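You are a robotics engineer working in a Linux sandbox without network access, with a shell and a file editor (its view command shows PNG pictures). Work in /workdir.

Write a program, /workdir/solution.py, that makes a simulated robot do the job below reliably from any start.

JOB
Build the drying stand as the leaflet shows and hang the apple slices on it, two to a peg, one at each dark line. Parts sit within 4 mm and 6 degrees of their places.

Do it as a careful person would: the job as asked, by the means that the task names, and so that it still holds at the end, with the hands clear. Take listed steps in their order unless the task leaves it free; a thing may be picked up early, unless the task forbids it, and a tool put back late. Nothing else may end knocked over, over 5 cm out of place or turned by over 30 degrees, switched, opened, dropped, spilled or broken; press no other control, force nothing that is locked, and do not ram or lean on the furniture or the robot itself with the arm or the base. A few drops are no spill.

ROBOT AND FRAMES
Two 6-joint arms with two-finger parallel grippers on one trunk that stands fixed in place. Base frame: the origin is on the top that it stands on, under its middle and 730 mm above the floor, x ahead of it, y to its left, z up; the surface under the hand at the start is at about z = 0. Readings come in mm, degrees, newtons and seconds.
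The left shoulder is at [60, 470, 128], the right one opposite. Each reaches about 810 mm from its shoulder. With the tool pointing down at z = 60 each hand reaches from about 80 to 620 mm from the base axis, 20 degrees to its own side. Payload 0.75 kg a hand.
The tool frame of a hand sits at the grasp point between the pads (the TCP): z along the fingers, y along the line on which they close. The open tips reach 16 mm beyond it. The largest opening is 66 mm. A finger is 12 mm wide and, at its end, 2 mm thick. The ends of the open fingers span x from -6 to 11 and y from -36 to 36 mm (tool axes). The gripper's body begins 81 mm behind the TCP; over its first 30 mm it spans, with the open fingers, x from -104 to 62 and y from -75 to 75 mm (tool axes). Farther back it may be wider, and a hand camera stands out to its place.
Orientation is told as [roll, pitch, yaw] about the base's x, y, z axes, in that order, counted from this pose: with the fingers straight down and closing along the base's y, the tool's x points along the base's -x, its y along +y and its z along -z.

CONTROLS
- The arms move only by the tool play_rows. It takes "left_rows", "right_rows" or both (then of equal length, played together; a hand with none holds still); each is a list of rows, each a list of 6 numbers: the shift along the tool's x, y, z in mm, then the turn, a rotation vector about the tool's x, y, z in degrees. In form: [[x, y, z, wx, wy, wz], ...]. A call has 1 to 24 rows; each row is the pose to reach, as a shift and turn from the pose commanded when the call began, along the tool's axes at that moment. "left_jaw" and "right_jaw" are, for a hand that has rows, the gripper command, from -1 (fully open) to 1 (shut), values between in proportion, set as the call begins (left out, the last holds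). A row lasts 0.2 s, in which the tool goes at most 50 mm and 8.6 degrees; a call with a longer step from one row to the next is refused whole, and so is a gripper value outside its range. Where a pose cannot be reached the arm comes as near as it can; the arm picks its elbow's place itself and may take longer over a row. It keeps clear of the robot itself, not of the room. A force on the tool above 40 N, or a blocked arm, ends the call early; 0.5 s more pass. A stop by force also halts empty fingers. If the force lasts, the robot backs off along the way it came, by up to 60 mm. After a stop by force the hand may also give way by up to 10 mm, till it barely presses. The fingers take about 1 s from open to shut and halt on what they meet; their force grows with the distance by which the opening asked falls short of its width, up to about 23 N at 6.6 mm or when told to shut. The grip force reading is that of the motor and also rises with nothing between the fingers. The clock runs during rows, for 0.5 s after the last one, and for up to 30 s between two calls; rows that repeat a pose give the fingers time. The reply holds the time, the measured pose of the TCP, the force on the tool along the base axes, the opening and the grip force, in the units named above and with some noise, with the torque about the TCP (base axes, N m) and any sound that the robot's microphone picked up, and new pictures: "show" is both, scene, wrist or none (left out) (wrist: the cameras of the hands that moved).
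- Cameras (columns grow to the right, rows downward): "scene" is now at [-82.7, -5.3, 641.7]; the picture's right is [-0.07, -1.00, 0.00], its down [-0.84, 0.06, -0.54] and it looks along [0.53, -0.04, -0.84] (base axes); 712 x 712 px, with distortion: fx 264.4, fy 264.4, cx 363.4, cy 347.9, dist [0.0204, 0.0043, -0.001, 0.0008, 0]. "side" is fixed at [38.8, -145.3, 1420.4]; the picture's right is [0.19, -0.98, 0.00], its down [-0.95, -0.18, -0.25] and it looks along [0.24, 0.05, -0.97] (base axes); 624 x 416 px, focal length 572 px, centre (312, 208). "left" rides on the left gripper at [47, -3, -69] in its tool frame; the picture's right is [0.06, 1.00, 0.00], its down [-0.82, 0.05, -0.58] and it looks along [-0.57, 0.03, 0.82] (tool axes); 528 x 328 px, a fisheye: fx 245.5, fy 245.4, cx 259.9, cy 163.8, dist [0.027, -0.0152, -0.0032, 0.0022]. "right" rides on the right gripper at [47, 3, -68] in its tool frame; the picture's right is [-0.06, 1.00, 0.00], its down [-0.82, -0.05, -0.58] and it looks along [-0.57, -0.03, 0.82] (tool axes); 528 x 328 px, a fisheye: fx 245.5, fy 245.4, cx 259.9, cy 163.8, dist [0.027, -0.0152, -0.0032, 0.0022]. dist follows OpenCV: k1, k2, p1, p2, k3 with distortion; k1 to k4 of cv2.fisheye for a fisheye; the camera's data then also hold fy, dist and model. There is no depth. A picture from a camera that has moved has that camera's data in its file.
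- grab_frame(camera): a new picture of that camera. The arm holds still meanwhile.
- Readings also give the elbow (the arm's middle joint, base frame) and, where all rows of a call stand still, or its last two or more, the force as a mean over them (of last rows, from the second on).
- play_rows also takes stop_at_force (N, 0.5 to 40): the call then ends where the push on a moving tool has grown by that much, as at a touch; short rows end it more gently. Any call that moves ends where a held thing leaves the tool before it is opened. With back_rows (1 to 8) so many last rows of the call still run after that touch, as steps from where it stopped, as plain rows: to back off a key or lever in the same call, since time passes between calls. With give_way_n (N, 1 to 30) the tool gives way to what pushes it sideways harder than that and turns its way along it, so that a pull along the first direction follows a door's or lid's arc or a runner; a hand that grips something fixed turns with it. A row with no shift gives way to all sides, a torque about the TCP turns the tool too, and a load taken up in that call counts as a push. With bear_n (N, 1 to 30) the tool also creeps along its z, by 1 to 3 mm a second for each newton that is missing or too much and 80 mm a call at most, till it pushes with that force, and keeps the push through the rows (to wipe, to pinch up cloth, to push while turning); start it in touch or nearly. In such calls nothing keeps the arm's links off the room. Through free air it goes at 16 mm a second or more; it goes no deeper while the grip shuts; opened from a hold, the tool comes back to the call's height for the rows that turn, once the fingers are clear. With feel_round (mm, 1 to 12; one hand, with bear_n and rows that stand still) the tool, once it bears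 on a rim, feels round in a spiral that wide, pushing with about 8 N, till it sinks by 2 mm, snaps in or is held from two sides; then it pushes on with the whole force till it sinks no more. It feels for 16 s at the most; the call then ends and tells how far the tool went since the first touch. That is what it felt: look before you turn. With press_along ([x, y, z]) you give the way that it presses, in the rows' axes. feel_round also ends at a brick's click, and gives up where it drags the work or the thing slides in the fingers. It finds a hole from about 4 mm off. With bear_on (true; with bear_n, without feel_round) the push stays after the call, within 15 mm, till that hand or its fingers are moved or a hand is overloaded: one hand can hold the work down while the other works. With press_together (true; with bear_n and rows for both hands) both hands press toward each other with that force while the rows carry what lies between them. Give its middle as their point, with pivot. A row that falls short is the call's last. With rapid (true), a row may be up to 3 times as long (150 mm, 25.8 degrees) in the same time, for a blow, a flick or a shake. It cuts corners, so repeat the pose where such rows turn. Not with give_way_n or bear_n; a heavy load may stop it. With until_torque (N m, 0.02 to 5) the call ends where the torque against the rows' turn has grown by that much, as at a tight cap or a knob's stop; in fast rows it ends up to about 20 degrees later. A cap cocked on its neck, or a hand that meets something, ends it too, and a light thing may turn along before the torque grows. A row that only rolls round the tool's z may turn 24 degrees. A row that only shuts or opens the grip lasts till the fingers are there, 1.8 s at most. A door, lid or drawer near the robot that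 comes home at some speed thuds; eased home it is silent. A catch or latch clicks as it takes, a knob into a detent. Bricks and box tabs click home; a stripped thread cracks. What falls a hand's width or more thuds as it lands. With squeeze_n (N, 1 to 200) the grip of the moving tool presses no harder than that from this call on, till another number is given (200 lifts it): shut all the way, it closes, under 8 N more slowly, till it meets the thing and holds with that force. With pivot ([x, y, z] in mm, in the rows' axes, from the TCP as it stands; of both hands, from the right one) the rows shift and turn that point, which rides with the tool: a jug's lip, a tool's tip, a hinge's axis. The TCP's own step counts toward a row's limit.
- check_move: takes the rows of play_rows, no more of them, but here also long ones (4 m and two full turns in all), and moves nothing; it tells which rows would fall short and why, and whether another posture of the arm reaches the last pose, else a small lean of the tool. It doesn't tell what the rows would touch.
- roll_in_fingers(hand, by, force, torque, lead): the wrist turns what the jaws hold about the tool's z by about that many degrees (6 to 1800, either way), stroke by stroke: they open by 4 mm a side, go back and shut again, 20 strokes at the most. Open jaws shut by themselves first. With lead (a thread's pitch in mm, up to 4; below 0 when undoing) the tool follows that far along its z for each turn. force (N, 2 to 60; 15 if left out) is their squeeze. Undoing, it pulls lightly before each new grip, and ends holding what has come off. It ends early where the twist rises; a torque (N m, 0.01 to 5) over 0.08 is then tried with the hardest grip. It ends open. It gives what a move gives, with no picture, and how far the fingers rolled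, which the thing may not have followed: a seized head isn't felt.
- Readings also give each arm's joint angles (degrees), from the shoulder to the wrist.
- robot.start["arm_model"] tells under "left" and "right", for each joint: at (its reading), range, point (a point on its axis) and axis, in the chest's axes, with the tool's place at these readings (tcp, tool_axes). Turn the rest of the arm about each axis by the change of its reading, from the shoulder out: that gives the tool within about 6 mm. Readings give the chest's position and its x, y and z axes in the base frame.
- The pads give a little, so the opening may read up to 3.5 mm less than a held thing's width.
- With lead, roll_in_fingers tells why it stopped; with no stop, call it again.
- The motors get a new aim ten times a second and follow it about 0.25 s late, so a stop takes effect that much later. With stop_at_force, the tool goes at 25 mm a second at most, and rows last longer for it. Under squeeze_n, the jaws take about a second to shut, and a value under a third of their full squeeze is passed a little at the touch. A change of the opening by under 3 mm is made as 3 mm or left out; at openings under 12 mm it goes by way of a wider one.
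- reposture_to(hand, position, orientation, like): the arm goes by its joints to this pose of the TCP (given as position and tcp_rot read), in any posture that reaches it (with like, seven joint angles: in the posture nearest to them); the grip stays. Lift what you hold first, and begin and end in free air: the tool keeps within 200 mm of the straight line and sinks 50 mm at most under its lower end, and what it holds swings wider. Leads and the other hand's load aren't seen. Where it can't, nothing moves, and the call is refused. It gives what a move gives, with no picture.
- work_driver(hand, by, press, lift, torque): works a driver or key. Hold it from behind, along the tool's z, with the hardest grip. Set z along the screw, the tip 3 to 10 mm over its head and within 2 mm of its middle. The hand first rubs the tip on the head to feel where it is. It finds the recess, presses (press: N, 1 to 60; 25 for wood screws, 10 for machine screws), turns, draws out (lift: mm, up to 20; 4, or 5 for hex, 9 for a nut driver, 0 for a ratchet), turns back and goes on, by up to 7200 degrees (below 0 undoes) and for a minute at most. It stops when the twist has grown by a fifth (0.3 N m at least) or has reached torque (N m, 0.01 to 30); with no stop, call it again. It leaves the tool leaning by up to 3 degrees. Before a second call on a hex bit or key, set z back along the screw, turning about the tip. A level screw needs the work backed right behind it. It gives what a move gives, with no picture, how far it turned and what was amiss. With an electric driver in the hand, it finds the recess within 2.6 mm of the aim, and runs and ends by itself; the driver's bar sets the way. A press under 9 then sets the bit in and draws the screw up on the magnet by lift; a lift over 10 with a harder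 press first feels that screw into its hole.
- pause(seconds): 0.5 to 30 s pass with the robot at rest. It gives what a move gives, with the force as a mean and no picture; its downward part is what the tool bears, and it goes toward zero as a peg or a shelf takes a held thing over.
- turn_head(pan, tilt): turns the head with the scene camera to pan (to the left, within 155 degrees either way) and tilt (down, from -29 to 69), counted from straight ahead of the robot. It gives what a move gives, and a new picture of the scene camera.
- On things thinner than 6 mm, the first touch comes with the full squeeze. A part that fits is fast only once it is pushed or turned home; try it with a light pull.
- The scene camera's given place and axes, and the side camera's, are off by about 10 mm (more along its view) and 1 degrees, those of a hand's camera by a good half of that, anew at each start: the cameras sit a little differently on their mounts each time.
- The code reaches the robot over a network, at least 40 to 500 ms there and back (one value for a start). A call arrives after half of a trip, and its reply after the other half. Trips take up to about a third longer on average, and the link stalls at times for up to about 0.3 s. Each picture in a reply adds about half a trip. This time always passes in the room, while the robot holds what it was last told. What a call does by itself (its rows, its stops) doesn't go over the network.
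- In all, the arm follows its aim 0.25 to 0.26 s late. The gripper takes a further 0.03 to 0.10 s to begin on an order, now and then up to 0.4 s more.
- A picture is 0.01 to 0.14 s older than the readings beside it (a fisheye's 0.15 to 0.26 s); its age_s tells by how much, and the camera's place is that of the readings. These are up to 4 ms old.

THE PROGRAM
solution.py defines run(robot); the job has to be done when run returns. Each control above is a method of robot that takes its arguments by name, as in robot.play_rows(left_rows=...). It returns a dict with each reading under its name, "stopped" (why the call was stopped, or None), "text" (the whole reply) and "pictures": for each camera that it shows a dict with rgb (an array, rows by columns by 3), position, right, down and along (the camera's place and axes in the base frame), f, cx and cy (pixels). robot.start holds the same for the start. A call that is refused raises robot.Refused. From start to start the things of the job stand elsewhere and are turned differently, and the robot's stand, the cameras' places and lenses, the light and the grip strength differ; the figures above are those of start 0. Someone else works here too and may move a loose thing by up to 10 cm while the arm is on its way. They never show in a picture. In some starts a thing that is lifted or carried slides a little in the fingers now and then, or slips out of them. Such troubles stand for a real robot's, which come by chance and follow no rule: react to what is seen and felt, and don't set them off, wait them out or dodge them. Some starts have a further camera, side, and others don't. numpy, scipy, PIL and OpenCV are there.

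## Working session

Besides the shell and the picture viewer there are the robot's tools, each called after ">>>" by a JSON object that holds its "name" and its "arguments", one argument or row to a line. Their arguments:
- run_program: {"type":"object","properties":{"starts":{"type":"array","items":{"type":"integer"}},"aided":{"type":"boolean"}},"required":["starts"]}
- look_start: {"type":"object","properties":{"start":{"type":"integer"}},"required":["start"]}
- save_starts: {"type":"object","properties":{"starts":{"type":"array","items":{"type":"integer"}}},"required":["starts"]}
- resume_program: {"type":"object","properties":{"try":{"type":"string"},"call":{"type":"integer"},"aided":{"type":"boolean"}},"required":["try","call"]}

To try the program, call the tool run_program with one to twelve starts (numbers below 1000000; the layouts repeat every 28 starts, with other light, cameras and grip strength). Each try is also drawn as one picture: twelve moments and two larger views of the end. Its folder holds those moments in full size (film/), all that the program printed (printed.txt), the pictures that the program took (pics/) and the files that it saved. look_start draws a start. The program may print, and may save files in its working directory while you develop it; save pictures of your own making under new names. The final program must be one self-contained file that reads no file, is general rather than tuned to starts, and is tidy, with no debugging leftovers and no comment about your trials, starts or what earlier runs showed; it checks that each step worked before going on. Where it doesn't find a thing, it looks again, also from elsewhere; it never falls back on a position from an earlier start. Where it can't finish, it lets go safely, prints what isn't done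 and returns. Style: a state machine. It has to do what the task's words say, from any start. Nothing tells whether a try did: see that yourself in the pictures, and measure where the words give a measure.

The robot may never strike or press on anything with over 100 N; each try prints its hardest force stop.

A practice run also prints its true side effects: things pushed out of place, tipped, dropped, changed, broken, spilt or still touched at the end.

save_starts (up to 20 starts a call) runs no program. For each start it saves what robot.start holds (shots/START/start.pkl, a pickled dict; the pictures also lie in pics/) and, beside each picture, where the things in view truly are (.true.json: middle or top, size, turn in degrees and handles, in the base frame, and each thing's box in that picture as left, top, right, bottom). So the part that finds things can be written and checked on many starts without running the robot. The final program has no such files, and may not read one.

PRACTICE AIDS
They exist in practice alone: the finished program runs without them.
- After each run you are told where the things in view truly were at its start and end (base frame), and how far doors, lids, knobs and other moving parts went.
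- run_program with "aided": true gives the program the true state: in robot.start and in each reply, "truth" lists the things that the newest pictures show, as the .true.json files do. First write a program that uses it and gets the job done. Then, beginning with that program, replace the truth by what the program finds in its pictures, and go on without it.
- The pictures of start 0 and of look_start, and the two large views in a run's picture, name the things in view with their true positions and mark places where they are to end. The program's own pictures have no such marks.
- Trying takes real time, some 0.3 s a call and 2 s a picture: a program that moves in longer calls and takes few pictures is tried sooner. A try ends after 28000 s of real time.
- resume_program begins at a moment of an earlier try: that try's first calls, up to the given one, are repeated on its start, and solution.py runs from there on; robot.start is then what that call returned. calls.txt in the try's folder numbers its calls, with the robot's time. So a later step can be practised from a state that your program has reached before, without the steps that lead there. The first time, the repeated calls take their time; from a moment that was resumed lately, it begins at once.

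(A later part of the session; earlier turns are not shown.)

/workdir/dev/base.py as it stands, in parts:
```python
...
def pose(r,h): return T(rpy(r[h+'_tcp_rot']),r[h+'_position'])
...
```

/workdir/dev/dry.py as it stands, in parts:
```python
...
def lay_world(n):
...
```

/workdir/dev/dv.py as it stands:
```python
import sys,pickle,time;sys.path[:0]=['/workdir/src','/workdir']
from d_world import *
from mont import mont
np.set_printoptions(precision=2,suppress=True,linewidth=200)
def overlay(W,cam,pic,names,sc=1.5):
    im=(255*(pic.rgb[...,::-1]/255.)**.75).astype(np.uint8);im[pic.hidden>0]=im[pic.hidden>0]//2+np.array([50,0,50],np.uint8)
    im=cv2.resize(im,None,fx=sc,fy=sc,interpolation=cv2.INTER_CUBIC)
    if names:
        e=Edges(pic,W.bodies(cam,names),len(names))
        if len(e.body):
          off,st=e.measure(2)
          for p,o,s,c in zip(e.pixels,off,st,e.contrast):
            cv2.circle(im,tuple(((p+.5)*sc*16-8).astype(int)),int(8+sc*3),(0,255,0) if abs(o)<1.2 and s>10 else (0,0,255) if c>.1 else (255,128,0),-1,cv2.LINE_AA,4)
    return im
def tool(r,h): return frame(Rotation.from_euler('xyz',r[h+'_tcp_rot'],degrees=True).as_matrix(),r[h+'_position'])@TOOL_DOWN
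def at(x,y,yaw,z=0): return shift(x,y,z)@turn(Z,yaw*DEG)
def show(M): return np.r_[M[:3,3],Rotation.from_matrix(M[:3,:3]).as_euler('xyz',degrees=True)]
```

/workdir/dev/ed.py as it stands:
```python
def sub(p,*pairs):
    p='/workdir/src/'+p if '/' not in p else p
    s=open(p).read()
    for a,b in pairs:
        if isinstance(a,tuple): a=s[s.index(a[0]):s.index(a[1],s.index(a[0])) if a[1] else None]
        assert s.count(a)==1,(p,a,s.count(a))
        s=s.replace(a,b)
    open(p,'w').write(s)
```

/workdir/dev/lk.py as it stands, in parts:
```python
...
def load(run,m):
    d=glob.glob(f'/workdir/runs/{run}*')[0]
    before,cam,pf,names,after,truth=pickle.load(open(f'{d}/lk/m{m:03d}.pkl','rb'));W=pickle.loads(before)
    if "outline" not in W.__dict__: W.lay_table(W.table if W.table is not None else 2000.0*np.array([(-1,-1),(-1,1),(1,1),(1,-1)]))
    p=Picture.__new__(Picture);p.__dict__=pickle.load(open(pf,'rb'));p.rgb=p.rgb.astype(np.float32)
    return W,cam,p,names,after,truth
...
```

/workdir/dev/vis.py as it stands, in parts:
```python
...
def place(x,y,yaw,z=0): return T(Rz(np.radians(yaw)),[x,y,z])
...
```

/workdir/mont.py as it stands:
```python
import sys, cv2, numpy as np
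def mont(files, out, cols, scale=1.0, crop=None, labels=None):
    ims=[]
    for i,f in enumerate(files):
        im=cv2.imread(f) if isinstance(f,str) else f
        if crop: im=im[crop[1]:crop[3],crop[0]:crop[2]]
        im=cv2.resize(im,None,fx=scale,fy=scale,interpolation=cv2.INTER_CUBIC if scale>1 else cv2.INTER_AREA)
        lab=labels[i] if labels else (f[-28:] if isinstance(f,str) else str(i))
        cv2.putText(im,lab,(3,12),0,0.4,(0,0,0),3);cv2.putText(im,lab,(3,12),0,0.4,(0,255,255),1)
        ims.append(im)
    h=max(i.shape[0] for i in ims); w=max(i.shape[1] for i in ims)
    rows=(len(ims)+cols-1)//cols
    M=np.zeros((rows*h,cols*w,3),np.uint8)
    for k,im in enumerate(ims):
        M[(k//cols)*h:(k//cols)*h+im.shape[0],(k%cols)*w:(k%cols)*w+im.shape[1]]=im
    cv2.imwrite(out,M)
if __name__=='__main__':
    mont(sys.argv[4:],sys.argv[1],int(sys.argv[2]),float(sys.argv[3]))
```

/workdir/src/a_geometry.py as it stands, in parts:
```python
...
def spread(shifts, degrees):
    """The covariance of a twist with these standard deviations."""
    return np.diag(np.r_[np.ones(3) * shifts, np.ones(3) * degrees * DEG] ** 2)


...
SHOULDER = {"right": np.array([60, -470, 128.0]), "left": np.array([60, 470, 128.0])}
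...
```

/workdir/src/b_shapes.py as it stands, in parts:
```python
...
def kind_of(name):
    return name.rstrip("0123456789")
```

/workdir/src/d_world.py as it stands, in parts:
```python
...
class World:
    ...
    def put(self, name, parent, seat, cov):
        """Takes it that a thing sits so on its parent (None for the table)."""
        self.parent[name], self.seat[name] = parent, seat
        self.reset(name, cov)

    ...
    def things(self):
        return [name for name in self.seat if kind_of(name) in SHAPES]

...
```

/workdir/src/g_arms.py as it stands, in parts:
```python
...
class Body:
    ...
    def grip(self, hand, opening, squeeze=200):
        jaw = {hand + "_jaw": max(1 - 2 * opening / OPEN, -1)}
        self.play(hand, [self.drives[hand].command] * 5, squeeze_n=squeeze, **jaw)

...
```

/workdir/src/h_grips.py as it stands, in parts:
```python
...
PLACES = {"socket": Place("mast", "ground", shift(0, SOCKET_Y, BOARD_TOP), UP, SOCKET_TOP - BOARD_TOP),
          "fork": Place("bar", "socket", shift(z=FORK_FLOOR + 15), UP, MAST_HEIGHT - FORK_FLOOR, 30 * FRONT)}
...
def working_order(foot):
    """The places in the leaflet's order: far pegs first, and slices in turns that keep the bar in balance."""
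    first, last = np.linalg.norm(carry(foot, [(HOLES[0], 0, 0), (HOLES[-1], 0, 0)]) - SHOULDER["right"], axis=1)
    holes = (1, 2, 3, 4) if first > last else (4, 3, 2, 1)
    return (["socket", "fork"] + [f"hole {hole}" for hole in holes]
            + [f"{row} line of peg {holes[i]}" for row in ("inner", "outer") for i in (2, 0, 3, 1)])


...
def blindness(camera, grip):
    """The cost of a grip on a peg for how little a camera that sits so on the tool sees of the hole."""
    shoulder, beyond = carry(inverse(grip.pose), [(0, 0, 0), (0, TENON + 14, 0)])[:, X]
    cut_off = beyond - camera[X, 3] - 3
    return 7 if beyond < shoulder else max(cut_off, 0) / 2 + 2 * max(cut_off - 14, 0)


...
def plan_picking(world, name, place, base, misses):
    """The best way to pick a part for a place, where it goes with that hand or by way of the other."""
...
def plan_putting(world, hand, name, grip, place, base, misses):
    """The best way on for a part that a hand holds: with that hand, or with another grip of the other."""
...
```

View /workdir/v/a.png

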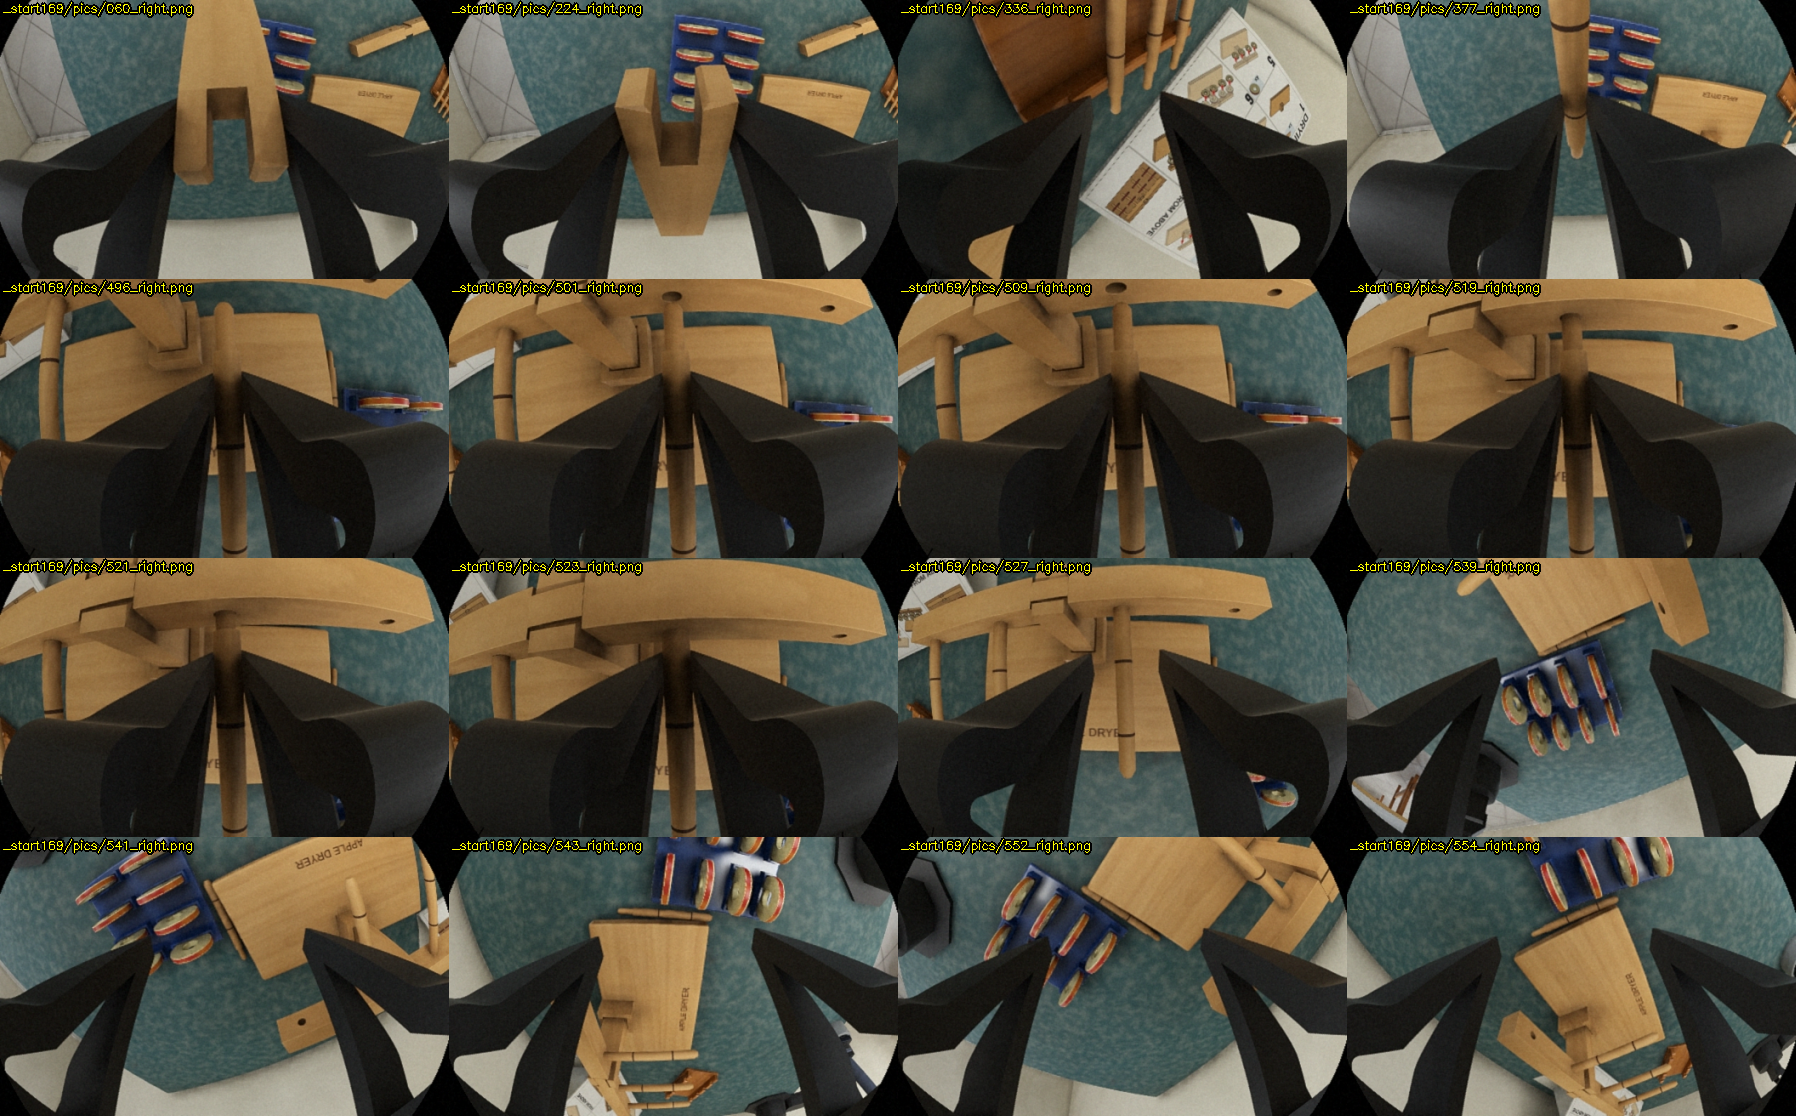

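```bash
cd /workdir; sed -n 1,214p src/h_grips.py
```

```text
from g_arms import *

# ---------------------------------------------------------------- places, grips and the choice between them

HANG = CORE_RADIUS - PEG_RADIUS
UP, FRONT = np.array([0, 0, 1.0]), np.array([0, -1.0, 0])
HALF_TURNS = turn(Z, np.array([0, np.pi]))
ROLLS = turn(Y, np.arange(0, 360, 15) * DEG)
SYMMETRIES = {"foot": HALF_TURNS[:1], "mast": HALF_TURNS, "bar": np.r_[HALF_TURNS, HALF_TURNS @ turn(X, np.pi)],
              "peg": ROLLS, "slice": np.r_[ROLLS, ROLLS @ HALF_TURNS[1]]}

# A part goes to its seat on the place named "on"; it meets that part "depth" before, coming from the side "out".
# It first stops "aside" of that line where it would hide its place from the hand's camera.
Place = collections.namedtuple("Place", "kind on seat out depth aside", defaults=[np.zeros(3)])
PLACES = {"socket": Place("mast", "ground", shift(0, SOCKET_Y, BOARD_TOP), UP, SOCKET_TOP - BOARD_TOP),
          "fork": Place("bar", "socket", shift(z=FORK_FLOOR + 15), UP, MAST_HEIGHT - FORK_FLOOR, 30 * FRONT)}
for hole, hole_x in enumerate(HOLES, 1):
    PLACES[f"hole {hole}"] = Place("peg", "fork", shift(hole_x, -12), FRONT, TENON)
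    for row, line in zip(("inner", "outer"), DARK_LINES):
        PLACES[f"{row} line of peg {hole}"] = Place("slice", f"hole {hole}", shift(0, -line, -HANG), FRONT,
                                                    PEG_LENGTH - line + SLICE_HALF)
SLANTS = collections.defaultdict(lambda: (0,), slice=(0, -20, 20))
# How far before its place a part first stops, by its slant; it slants only where room is short.
STAND_OFF = {0: 20, -20: 14, 20: 14}


def working_order(foot):
    """The places in the leaflet's order: far pegs first, and slices in turns that keep the bar in balance."""
    first, last = np.linalg.norm(carry(foot, [(HOLES[0], 0, 0), (HOLES[-1], 0, 0)]) - SHOULDER["right"], axis=1)
    holes = (1, 2, 3, 4) if first > last else (4, 3, 2, 1)
    return (["socket", "fork"] + [f"hole {hole}" for hole in holes]
            + [f"{row} line of peg {holes[i]}" for row in ("inner", "outer") for i in (2, 0, 3, 1)])


def way_in(place, copy, slant, out):
    """A part's pose on its base while it is so far out. A slice is held clear of its peg, and may start slanted."""
    offset = place.out * out + place.aside * (out >= place.depth + STAND_OFF[0]) + UP * HANG * (place.kind == "slice")
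    return shift(*offset) @ place.seat @ copy @ turn(X, slant * DEG * np.clip(out / place.depth, 0, 1))


# The tool's pose on a part, the part's width there, the opening to come with, and whether it leaves the joint free.
# Grips that differ only in how deep the part sits between the fingers are of one sort.
Grip = collections.namedtuple("Grip", "pose width opening cost fits sort")


def make_grip(point, side, lean, short, width, opening, cost, fits=True, way=UPRIGHT):
    """From above a part that lies this way, turned by side and leant about the closing line; short of the point."""
    pose = shift(*point) @ inverse(way) @ turn(Z, side * DEG) @ TOOL_DOWN @ turn(Y, lean * DEG) @ shift(z=-short)
    return Grip(pose, width, opening, cost, fits, (point, side, lean))


GRIPS = {
    "mast": [make_grip((0, 0, 124), 0, lean, 8, 36, 62, cost)
             for lean, cost in ((-30, 2), (-15, 0.5), (0, 0), (10, 1), (75, 3), (90, 3))]
    + [make_grip((0, 0, height), side, lean, 8, width, 62, 3, lean > 70)
       for height in (70, 95) for side, width in ((0, 36), (90, 24)) for lean in (-90, -60, 45, 60, 75, 90)],
    "bar": [make_grip((x, 0, 2), 0, lean, 8, 24, 52, abs(lean) / 30 + (x < 0) * 2)
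            for x in (30, -30) for lean in (-45, -30, -15, 0, 15, 30, 45)]
    + [make_grip((x, 0, 0), 0, lean, 8, 30, 56, 5, False, ON_SIDE) for x in (35, -35) for lean in (-30, 0, 30)],
    "peg": [make_grip((0, y, 0), side, lean, short, 11, 28, abs(lean - 40) / 25 + short / 4, y > -50)
            for y in (-21, -34, -74) for side in (-90, 90)
            for lean in (-35, -20, 0, 15, 30, 38, 45, 60) for short in (6, 12)],
    "slice": [make_grip((0, 0, 21), 0, lean, short, 8, 24, cost)
              for lean, short, cost in ((-30, 9, 2), (0, 9, 0), (30, 9, 2), (0, 13, 4))]
    + [make_grip((0, 0, 21.2), 0, lean, 14, 20, 30, 5, False, ON_SIDE) for lean in (-20, 0, 20)]}

Plan = collections.namedtuple("Plan", "cost hand grip copy slant", defaults=[None, 0])
PASSING, MISSING, PERSISTING = 8, 3, 10
LIFT = 45


def rate(space, tools, needs):
    """The cost of each row of tool poses, whose columns need these clearances; infinite where it can't be done."""
    joints = solve(space.hand, tools)
    room = leeway(joints).min(1)
    tightness = (np.maximum(25 - room, 0) / 8) ** 2 + np.maximum(9 - room, 0)
    costs = np.where(room > 0, tightness + tools[:, 0, Z, Z] + 1, np.inf)
    for column, need in enumerate(needs):
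        alive = np.isfinite(costs)
        spare = space.clearance(joints[alive, column]) - need
        costs[alive] += np.where(spare > 0, (np.maximum(4 - spare, 0) / 3) ** 2, np.inf)
    return costs


def rate_grips(world, hand, name, grips, poses):
    """The costs, by grip and row of poses, of holding a part at each pose of a row.

    The hand backs off from the first pose; the last one need only be within reach.
    """
    costs = np.full((len(grips), len(poses)), np.inf)
    for opening in {grip.opening for grip in grips}:
        chosen = [i for i, grip in enumerate(grips) if grip.opening == opening]
        tools = (poses @ np.array([grips[i].pose for i in chosen])[:, None, None]).reshape(-1, *poses.shape[1:])
        tools = np.concatenate([tools[:, :1] @ shift(z=np.array([-25, -60])), tools], 1)
        space = Space(world, hand, opening, world.family(name), other_arm=False)
        costs[chosen] = rate(space, tools, (1, 3) + (0.5,) * (poses.shape[1] - 1)).reshape(len(chosen), -1)
    return costs


def rate_takes(world, hand, name, grips):
    """The costs, by grip and symmetric copy, of lifting a part from where it is."""
    lifts = shift(z=np.array([0, LIFT, -3]))
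    return rate_grips(world, hand, name, grips, lifts @ (world.pose(name) @ SYMMETRIES[kind_of(name)])[:, None])


def blindness(camera, grip):
    """The cost of a grip on a peg for how little a camera that sits so on the tool sees of the hole."""
    shoulder, beyond = carry(inverse(grip.pose), [(0, 0, 0), (0, TENON + 14, 0)])[:, X]
    cut_off = beyond - camera[X, 3] - 3
    return 7 if beyond < shoulder else max(cut_off, 0) / 2 + 2 * max(cut_off - 14, 0)


def handicap(misses, hand, grips):
    """The costs of grips for each time that this hand has missed a place, and for doing so often with their sort."""
    return MISSING * misses[hand] + PERSISTING * np.array([max(misses[hand, grip.sort] - 2, 0) for grip in grips])


def rate_places(world, hand, name, grips, place, base, outs=None):
    """The costs, by grip, slant and symmetric copy, of bringing a part home; a hand on its side sees and aims badly."""
    tools = base @ place.seat @ SYMMETRIES[place.kind] @ np.array([grip.pose for grip in grips])[:, None]
    own = 8 * tools[..., Z, Y] ** 4 + [[0 if grip.fits else np.inf] for grip in grips]
    if place.kind == "peg":
        own += [[blindness(world.seat[hand + " camera"], grip)] for grip in grips]
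    costs = []
    for slant in SLANTS[place.kind]:
        poses = [base @ way_in(place, SYMMETRIES[place.kind], slant, out)
                 for out in (*(outs or (0, place.depth, place.depth + STAND_OFF[slant])), -8)]
        costs.append(rate_grips(world, hand, name, grips, np.stack(poses, 1)) + abs(slant) / 8)
    return np.stack(costs, 1) + own[:, None]


def crowding(kind, giver):
    """The costs, by a taker's grip and its symmetric copy, of its nearness to a giver that holds the part so."""
    distances = []
    for grip in GRIPS[kind]:
        balls = gripper_balls(grip.opening)
        tools = inverse(giver.pose) @ SYMMETRIES[kind] @ grip.pose
        distances.append((gripper_shape(giver.opening).distance(carry(tools, balls[:, :3])) - balls[:, 3]).min(-1))
    distances = np.array(distances)
    return np.where(distances > 10, (np.maximum(35 - distances, 0) / 10) ** 2, np.inf)


@functools.lru_cache(None)
def pair_costs(kind):
    return np.array([crowding(kind, grip).min(1) for grip in GRIPS[kind]])


def rate_onward(world, name, place, base, misses, passes):
    """The costs, by hand and grip, of getting a part home with so many hand-overs at the most."""
    grips = GRIPS[place.kind]
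    own = np.array([grip.cost for grip in grips])
    costs = {hand: rate_places(world, hand, name, grips, place, base).min((1, 2)) + own + handicap(misses, hand, grips)
             for hand in HANDS}
    for _ in range(passes):
        costs = {hand: np.minimum(costs[hand], PASSING + own / 2 + (costs[OTHER[hand]] + pair_costs(place.kind)).min(1))
                 for hand in HANDS}
    return costs


def plan_picking(world, name, place, base, misses):
    """The best way to pick a part for a place, where it goes with that hand or by way of the other."""
    grips, plans = GRIPS[place.kind], []
    for hand, onward in rate_onward(world, name, place, base, misses, 2).items():
        costs = rate_takes(world, hand, name, grips) + onward[:, None]
        best, copy = np.unravel_index(costs.argmin(), costs.shape)
        plans.append(Plan(costs.min(), hand, grips[best], SYMMETRIES[place.kind][copy]))
    return min(plans, key=lambda plan: plan.cost)


def plan_putting(world, hand, name, grip, place, base, misses):
    """The best way on for a part that a hand holds: with that hand, or with another grip of the other."""
    own = rate_places(world, hand, name, [grip], place, base)[0] + handicap(misses, hand, [grip])
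    passing = PASSING + rate_onward(world, name, place, base, misses, 1)[OTHER[hand]] + crowding(place.kind, grip).min(1)
    slant, copy = np.unravel_index(own.argmin(), own.shape)
    return min(Plan(own.min(), hand, grip, SYMMETRIES[place.kind][copy], SLANTS[place.kind][slant]),
               Plan(passing.min(), OTHER[hand], GRIPS[place.kind][passing.argmin()]), key=lambda plan: plan.cost)


def plan_retaking(world, name, place, base):
    """The best way to take hold of a part that sits near its seat."""
    grips, plans = GRIPS[place.kind], []
    poses = shift(z=np.array([0, -3])) @ (world.pose(name) @ SYMMETRIES[place.kind])[:, None]
    for hand in HANDS:
        costs = (rate_grips(world, hand, name, grips, poses) + [[grip.cost] for grip in grips]
                 + rate_places(world, hand, name, grips, place, base, [0])[:, 0])
        best, copy = np.unravel_index(costs.argmin(), costs.shape)
        plans.append(Plan(costs.min(), hand, grips[best], SYMMETRIES[place.kind][copy]))
    return min(plans, key=lambda plan: plan.cost)


def plan_laying(world, hand, name, grip, homes):
    """A pose to leave a held part at: one of these, or else on a free spot of the table."""
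    kind = kind_of(name)
    spots = np.array(list(itertools.product(range(180, 560, 60), range(-480, 500, 80), (10,))), float)
    others = [other for other in world.things() if other != name]
    apart = [SHAPES[kind_of(other)].distance(carry(inverse(world.pose(other)), spots)) for other in others]
    room = np.min([inside_outline(world.outline, spots), *apart], 0)
    spots = spots[np.argsort(abs(np.linalg.norm(spots - SHOULDER[hand], axis=1) - 400) / 4 - np.minimum(room, 150))[:5]]
    ways = lying(kind, UPRIGHT) if kind == "slice" else LYING[kind]
    laid = [shift(*spot[:2]) @ turn(Z, yaw * DEG) @ way for spot in spots for yaw in range(0, 360, 45) for way in ways]
    for choices in filter(len, (homes, *(shift(z=drop) @ laid for drop in (0, 7, 15, 25, 40)))):
        poses = (np.array(choices)[:, None] @ SYMMETRIES[kind]).reshape(-1, 4, 4)
        costs = rate_grips(world, hand, name, [grip], shift(z=np.array([0, LIFT, -3])) @ poses[:, None])[0]
        if np.isfinite(costs.min()):
            return poses[costs.argmin()]
    return None


ATTITUDES = np.array([turn(Z, way * DEG) @ turn(Y, tilt * DEG) @ turn(Z, (roll - way) * DEG) @ TOOL_DOWN
                      for tilt in (0, 20, 40, 60) for way in range(0, 360, 30 if tilt else 360)
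                      for roll in range(0, 360, 30)])
SIGHT = np.array([-np.sin(20 * DEG), 0, np.cos(20 * DEG)])
```

```bash
cd /workdir; P=runs/039_start169/pics; F=""; for n in 050 065 071 082 090 100 111 123 135 148 161 175 202 215 228 238; do F="$F $P/${n}_right.png"; done; python mont.py v/a.png 4 0.8 $F; F=""; for n in 348_left 351_left 355_right 358_right 368_right 370_right 393_right 395_right; do F="$F $P/${n}.png"; done; python mont.py v/b.png 4 0.8 $F; sed -n 322,345p runs/039_start169/calls.txt | tr '\n' ';'
```

```text
322 705.7 s play_rows;323 706.5 s play_rows;324 712.2 s play_rows;325 713.0 s play_rows;326 714.8 s play_rows;327 716.0 s play_rows;328 717.6 s play_rows;329 719.2 s play_rows;330 720.8 s play_rows;331 725.7 s play_rows;332 726.5 s play_rows;333 726.8 s grab_frame;334 731.7 s play_rows;335 732.5 s reposture_to;336 733.7 s play_rows;337 734.9 s play_rows;338 736.6 s play_rows;339 738.2 s play_rows;340 740.2 s play_rows;341 743.5 s play_rows;342 745.1 s play_rows;343 745.2 s grab_frame;344 745.9 s grab_frame;345 749.0 s play_rows;
```

View /workdir/v/a.png

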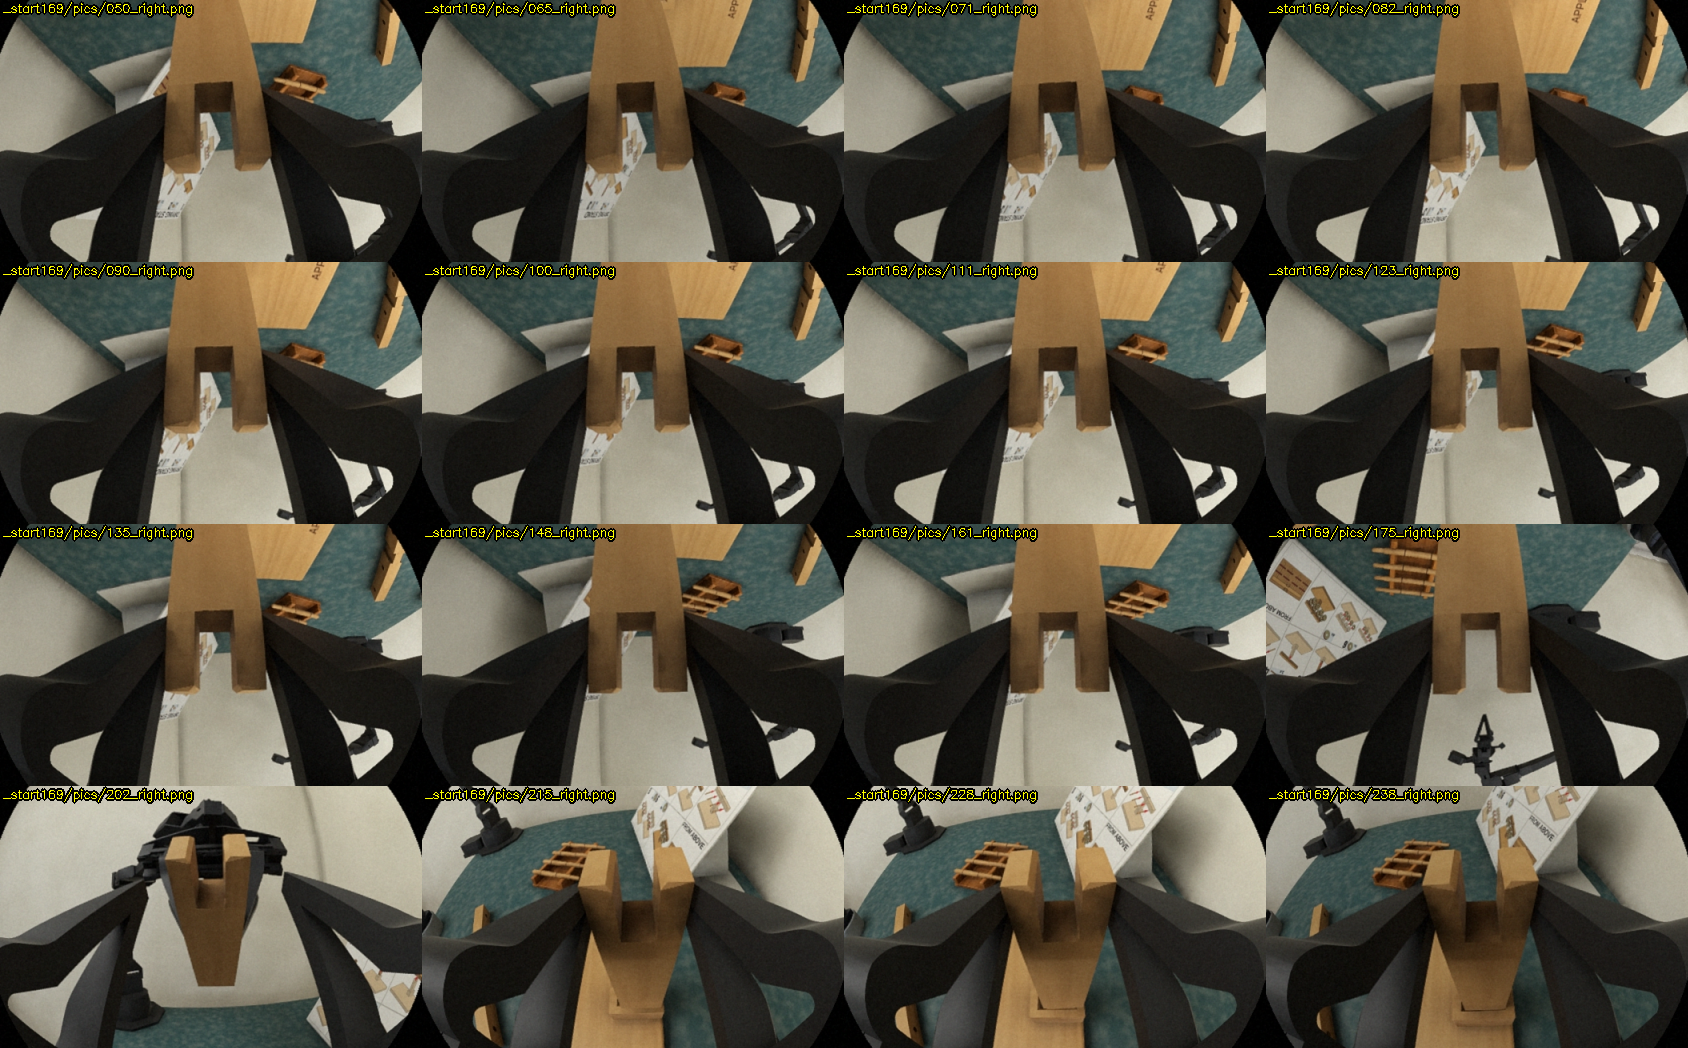

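View /workdir/v/b.png

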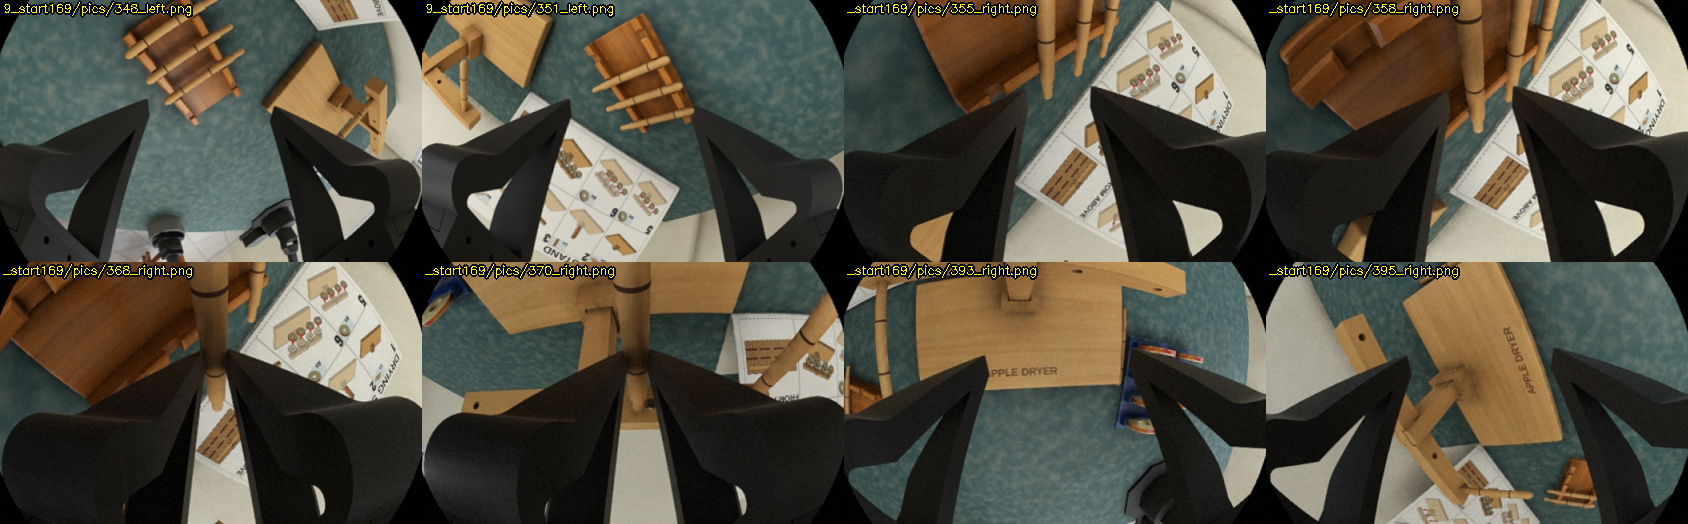

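```bash
cd /workdir
ls runs/*/log.txt | wc -l; grep -H -E "left the tool|fingers missed" runs/0[23]*/log.txt runs/03[79]*/printed.txt | cut -c1-130; cd dev; cat > t93.py <<'E'
from dv import *
import glob,os,collections,i_job as J
st=collections.defaultdict(list)
for d in sorted(glob.glob('/workdir/runs/03[0-6]_start*')):
    fs=sorted(glob.glob(d+'/ck/*.pkl'),key=lambda f:(int(os.path.basename(f)[:4]),os.path.getmtime(f)))
    cur=None
    for f in fs:
        s='_'.join(os.path.basename(f).split('_')[1:-1])
        if s=='BRING':
            try: n,job=pickle.load(open(f,'rb'))
            except Exception: break
            k=job.place.kind
            if k in('mast','peg','bar'):
                so=job.grip.sort
                key=(k,so[0][2] if k=='mast' else so[0][0] if k=='bar' else '',so[1] if k!='peg' else '',so[2] if k!='peg' else '') 
                if k=='peg': key=(k,min(int(J.blindness(job.world.seat[job.hand+' camera'],job.grip)/2)*2,8),so[1],so[2])
                cur=collections.Counter();st[key].append(cur)
            else: cur=None
        elif cur is not None:
            if s in('WITHDRAW','RECOVER'): cur[s]+=1
            if s in('CHOOSE','DECIDE'): cur=None
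for k in sorted(st,key=str): print(k,len(st[k]),'withdraw',sum(c['WITHDRAW'] for c in st[k]),'recover',sum(c['RECOVER'] for c in st[k]))
E
python t93.py
```

```text
32
runs/039_start169/printed.txt:Trouble in BRING: the right arm was stopped: stopped in row 14 (right hand): the held thing left the
```

```bash
cd /workdir; ls runs/*/log.txt | tr '\n' ' '; echo; for r in 027 029 030 032 033 035 036; do echo $r $(ls runs/${r}_*/ck/* 2>/dev/null | wc -l) $(ls runs/${r}_*/ 2>/dev/null | wc -l); done; ls runs/036_start123 runs/037_start149; du -sh runs/* | sort -h | tail -5
```

```text
runs/011_start1/log.txt runs/014_start1/log.txt runs/015_start1/log.txt runs/016_start1/log.txt runs/016_start12/log.txt runs/017_start12/log.txt runs/017_start3/log.txt runs/018_start13/log.txt runs/018_start4/log.txt runs/019_start1/log.txt runs/019_start12/log.txt runs/019_start4/log.txt runs/020_start0/log.txt runs/020_start1/log.txt runs/020_start12/log.txt runs/020_start4/log.txt runs/021_start0/log.txt runs/021_start1/log.txt runs/021_start16/log.txt runs/021_start4/log.txt runs/022_start56/log.txt runs/022_start58/log.txt runs/022_start59/log.txt runs/022_start60/log.txt runs/022_start61/log.txt runs/022_start62/log.txt runs/022_start63/log.txt runs/022_start64/log.txt runs/023_start58/log.txt runs/024_start58/log.txt runs/025_start58/log.txt runs/025_start61/log.txt 
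027 0 23
029 0 23
030 0 35
032 0 35
033 0 47
035 0 48
036 0 47
runs/036_start123:
ck
lk

runs/037_start149:
104M	runs/019_start1
179M	runs/017_start12
183M	runs/017_start3
186M	runs/018_start13
216M	runs/019_start12
```

```bash
cd /workdir; cat dev/dry.py; ls shots | wc -l; du -sh shots pics v dev; rm -rf runs/0[0-2][0-9]_*/lk runs/0[0-2][0-9]_*/ck runs/0[0-2][0-9]_*/pics; du -sh runs
```

```text
from dv import *
from h_grips import *
from lay import layout
import os
def lay_world(n):
    f=f'/workdir/dev/cache{n}.pkl'
    if not os.path.exists(f):
        D=layout(n);s=pickle.load(open(f'/workdir/shots/{n}/start.pkl','rb'));p=Picture(s['pictures']['scene']);S=Search(p,p.pose);o=S.table_outline();S.keep_to(o)
        P={k:at(*D[v][0]['centre'][:2],D[v][0]['yaw'],15*(k=='bar')) for k,v in dict(foot='drying stand foot',mast='forked mast',bar='cross bar').items()}
        P['leaflet']=S.leaflet()
        for k in('foot','leaflet','mast','bar'): S.blank(SHAPES[kind_of(k)],P[k])
        for k,v,c in(('rest','peg rest','drying peg'),('rack','slice rack','cored apple slice')):
            if v in D: P[k]=at(*D[v][0]['centre'][:2],D[v][0]['yaw'])
            else:
                M=S.find(SHAPES[k],np.eye(4))[0][1];y=D[c][0]['yaw'] if c in D else None
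                C=np.array([t['centre'] for t in D.get(c,[])]);P[k]=M
                a=min((show(M)[5]+q for q in((0,180,-180) if k=='rest' else range(-270,360,90))),key=lambda a:abs(a+90));P[k]=at(*M[:2,3],a)
        pickle.dump((P,np.sort(o[:,0])[2:].mean()),open(f,'wb'))
    P,wall=pickle.load(open(f,'rb'));W=World();W.wall=wall;W.lay_table(np.array([(-100,-700),(wall,-700),(wall,700),(-100,700.)]));C=spread(1,1)
    for k,M in P.items(): W.put(k,None,M,C)
    for i,x in enumerate(REST_SLOTS): W.put(f'peg{i}','rest',shift(x,55,27.4),C)
    for i,(x,y) in enumerate(RACK_SLOTS): W.put(f'slice{i}','rack',shift(x,y,38),C)
    for h in HANDS: W.read_joints(h,solve(h,shift(300,SHOULDER[h][1],320)@TOOL_DOWN));W.opening[h]=66;W.put(h+' camera',h,shift(float(os.environ.get('CX',47)),0,-68),C)
    return W
if __name__=='__main__':
  for n in map(int,sys.argv[1:]) if sys.argv[1:] else range(28):
    W=lay_world(n);filled={'ground':'foot'};out=[];t=time.time()
    for i,k in enumerate(working_order(W.pose('foot'))):
            p=PLACES[k];names=[m for m in W.things() if kind_of(m)==p.kind and m not in filled.values()]
            names.sort(key=lambda m:np.linalg.norm(W.pose(m)[:3,3]-SHOULDER['right']))
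            m=names[0];pl=plan_picking(W,m,p,W.pose(filled[p.on]),collections.Counter())
            pp=plan_putting(W,pl.hand,m,pl.grip,p,W.pose(filled[p.on]),collections.Counter())
            out.append('%s%s%s%.0f'%(pl.hand[0].upper(),'>'*(pp.hand!=pl.hand),'/'*(pp.slant!=0),pl.cost));W.put(m,filled[p.on],p.seat,spread(1,1));filled[k]=m
            if i%4==1: out.append('|')
    print('%2d'%n,show(W.pose('foot'))[[0,1,5]].round(),'%.0f'%W.wall,*out,'%.0fs'%(time.time()-t))
60
190M	shots
4.0K	pics
3.9M	v
552K	dev
768M	runs
```

```bash
cd /workdir; rm -rf runs/0[0-2][0-9]_* runs/03[0-8]_*; du -sh runs; cd dev; cat > t94.py <<'E'
from dry import *
from multiprocessing import Pool
def tag(W,h,g,k):
    so=g.sort
    if k=='mast': return 'z%d/%d/%d'%(so[0][2],so[1],so[2])
    if k=='bar': return 'x%d/%d'%(so[0][0],so[2])
    return '%d/%d%s'%(so[1],so[2],'B'*int(blindness(W.seat[h+' camera'],g)/3))
def one(n):
    W=lay_world(n);filled={'ground':'foot'};out=[]
    for i,k in enumerate(working_order(W.pose('foot'))[:6]):
            p=PLACES[k];names=[m for m in W.things() if kind_of(m)==p.kind and m not in filled.values()]
            names.sort(key=lambda m:np.linalg.norm(W.pose(m)[:3,3]-SHOULDER['right']))
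            m=names[0];pl=plan_picking(W,m,p,W.pose(filled[p.on]),collections.Counter())
            pp=plan_putting(W,pl.hand,m,pl.grip,p,W.pose(filled[p.on]),collections.Counter())
            out.append('%s%s%s=%.0f'%(pl.hand[0].upper(),'>'*(pp.hand!=pl.hand),tag(W,pp.hand,pp.grip,p.kind),pl.cost));W.put(m,filled[p.on],p.seat,spread(1,1));filled[k]=m
    return '%2d '%n+' '.join(o.ljust(17) for o in out)
if __name__=='__main__':
    for r in Pool(4).map(one,range(28)): print(r)
E
nproc; time OMP_NUM_THREADS=1 python t94.py
```

```text
539M	runs
2
 0 L>z124/0/-15=15   Rx30/15=1         L>-90/15=29       R90/0BB=14        L-90/45=7         L-90/45=4        
 1 Rz124/0/-30=3     Rx30/30=1         L-90/45=3         L-90/38=8         L>-90/30=14       L>-90/30=14      
 2 Rz124/0/-15=1     Rx30/15=1         R90/15BB=15       R90/0BB=12        L-90/45=8         L-90/45=5        
 3 Rz124/0/-15=2     Rx30/15=1         R-90/45=5         L>-90/30=13       L>-90/30=13       L>-90/30=13      
 4 Lz95/0/75=24      Rx30/15=4         R-90/45=3         R-90/45=3         R-90/45=4         R-90/45=7        
 5 Rz124/0/-30=2     Rx30/0=0          R-90/38=14        R-90/38=11        L-90/45=12        L-90/45=10       
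 6 Rz124/0/-30=4     Rx30/30=1         L-90/45=3         L-90/38=8         L>-90/30=14       L>-90/30=14      
 7 L>z124/0/-15=15   Rx30/0=0          R90/0BB=11        R90/0BB=12        L-90/45=4         L-90/45=4        
 8 Rz124/0/-15=1     Rx30/-30=2        R-90/30B=19       L>-90/30=15       L>-90/30=14       L>-90/30=14      
 9 Rz124/0/75=4      Rx30/15=3         L-90/45=3         L-90/38=10        L>-90/30=14       L>-90/30=14      
10 Rz95/90/75=5      Rx30/30=3         L-90/45=3         L-90/45=3         L>-90/30=14       L>-90/30=14      
11 Rz124/0/-30=2     Rx30/0=0          R90/0BB=11        R-90/38=8         L-90/45=11        L-90/45=6        
12 Rz124/0/0=0       Rx30/0=0          L-90/45=3         R-90/45=4         R-90/45=7         L>-90/30=13      
13 Lz124/0/75=5      Rx-30/-15=4       L90/0BB=11        L>-90/30=14       L>-90/30=14       L>-90/30=15      
14 Rz95/90/75=7      Rx30/0=0          L-90/45=10        L>-90/-20=15      L>-90/-20=15      L>-90/-20=15     
15 Rz124/0/-15=2     Rx30/-30=1        L>-90/15=23       R90/0BB=18        L>-90/30=14       L>-90/30=14      
16 Lz124/0/-30=10    Lx30/-45=4        L>-90/30=14       L>-90/30=14       L90/15BB=13       L>-90/30=14      
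17 Lz124/0/75=6      Rx30/0=0          L-90/45=3         L-90/45=4         R-90/45=12        L>-90/30=13      
18 Rz124/0/-30=4     Rx30/30=1         L-90/45=3         L-90/38=10        L>-90/30=13       L>-90/30=14      
19 L>z124/0/75=17    Rx30/30=4         R-90/45=6         R-90/38=8         R90/0BB=13        L>-90/30=14      
20 Rz124/0/0=0       Rx30/0=0          L-90/38=11        L90/15BB=12       L>-90/-20=15      L>-90/-20=15     
21 Rz124/0/-30=2     Rx30/30=2         L-90/45=3         L>-90/30=13       L>-90/30=13       L>-90/30=13      
22 L>z124/0/-15=15   Rx30/0=0          R-90/45=5         R-90/45=6         L>-90/30=13       L>-90/30=13      
23 Rz124/0/0=0       Rx30/45=2         L90/15BB=11       R-90/38=14        L>-90/30=15       L>-90/-20=15     
24 Rz124/0/-15=1     Rx30/0=0          L>-90/-20=17      R-90/30B=13       L-90/45=8         L-90/45=4        
25 Rz124/0/-30=2     Rx30/-30=3        R-90/30B=20       R-90/38=13        L>-90/30=14       L>-90/30=13      
26 Rz124/0/-30=2     Rx-30/-30=3       R-90/30B=18       R-90/38=11        L>-90/30=13       L>-90/30=13      
27 Lz124/0/-30=3     Rx30/15=1         L-90/45=4         L-90/38=8         L-90/30B=11       L>-90/30=14      
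real	2m2.263s
user	3m58.959s
sys	0m1.120s
```

```bash
cd /workdir; cd dev; PYTHONPATH=. python - <<'E'
from ed import sub
sub('h_grips.py',("((-30, 2), (-15, 0.5), (0, 0), (10, 1), (75, 3), (90, 3))","((-30, 7), (-15, 0.5), (0, 0), (10, 1), (75, 3), (90, 3))"))
E
sed -i 's/\[:6\]/[:int(os.environ.get("N",6))]/; s/Pool(4)/Pool(2)/' t94.py; N=1 OMP_NUM_THREADS=1 python t94.py | paste - - - -
```

```text
 0 L>z124/0/-15=15  	 1 Rz124/0/75=5     	 2 Rz124/0/-15=1    	 3 Rz124/0/-15=2    
 4 Lz95/0/75=24     	 5 Rz124/0/-15=3    	 6 Rz124/0/75=4     	 7 L>z124/0/-15=15  
 8 Rz124/0/-15=1    	 9 Rz124/0/75=4     	10 Rz95/90/75=5     	11 Rz124/0/75=4     
12 Rz124/0/0=0      	13 Lz124/0/75=5     	14 Rz95/90/75=7     	15 Rz124/0/-15=2    
16 Lz124/0/-15=10   	17 Lz124/0/75=6     	18 Rz124/0/75=5     	19 L>z124/0/75=17   
20 Rz124/0/0=0      	21 Rz124/0/75=4     	22 L>z124/0/-15=15  	23 Rz124/0/0=0      
24 Rz124/0/-15=1    	25 Rz124/0/-15=5    	26 Rz124/0/-15=6    	27 Rz124/0/75=4     
```

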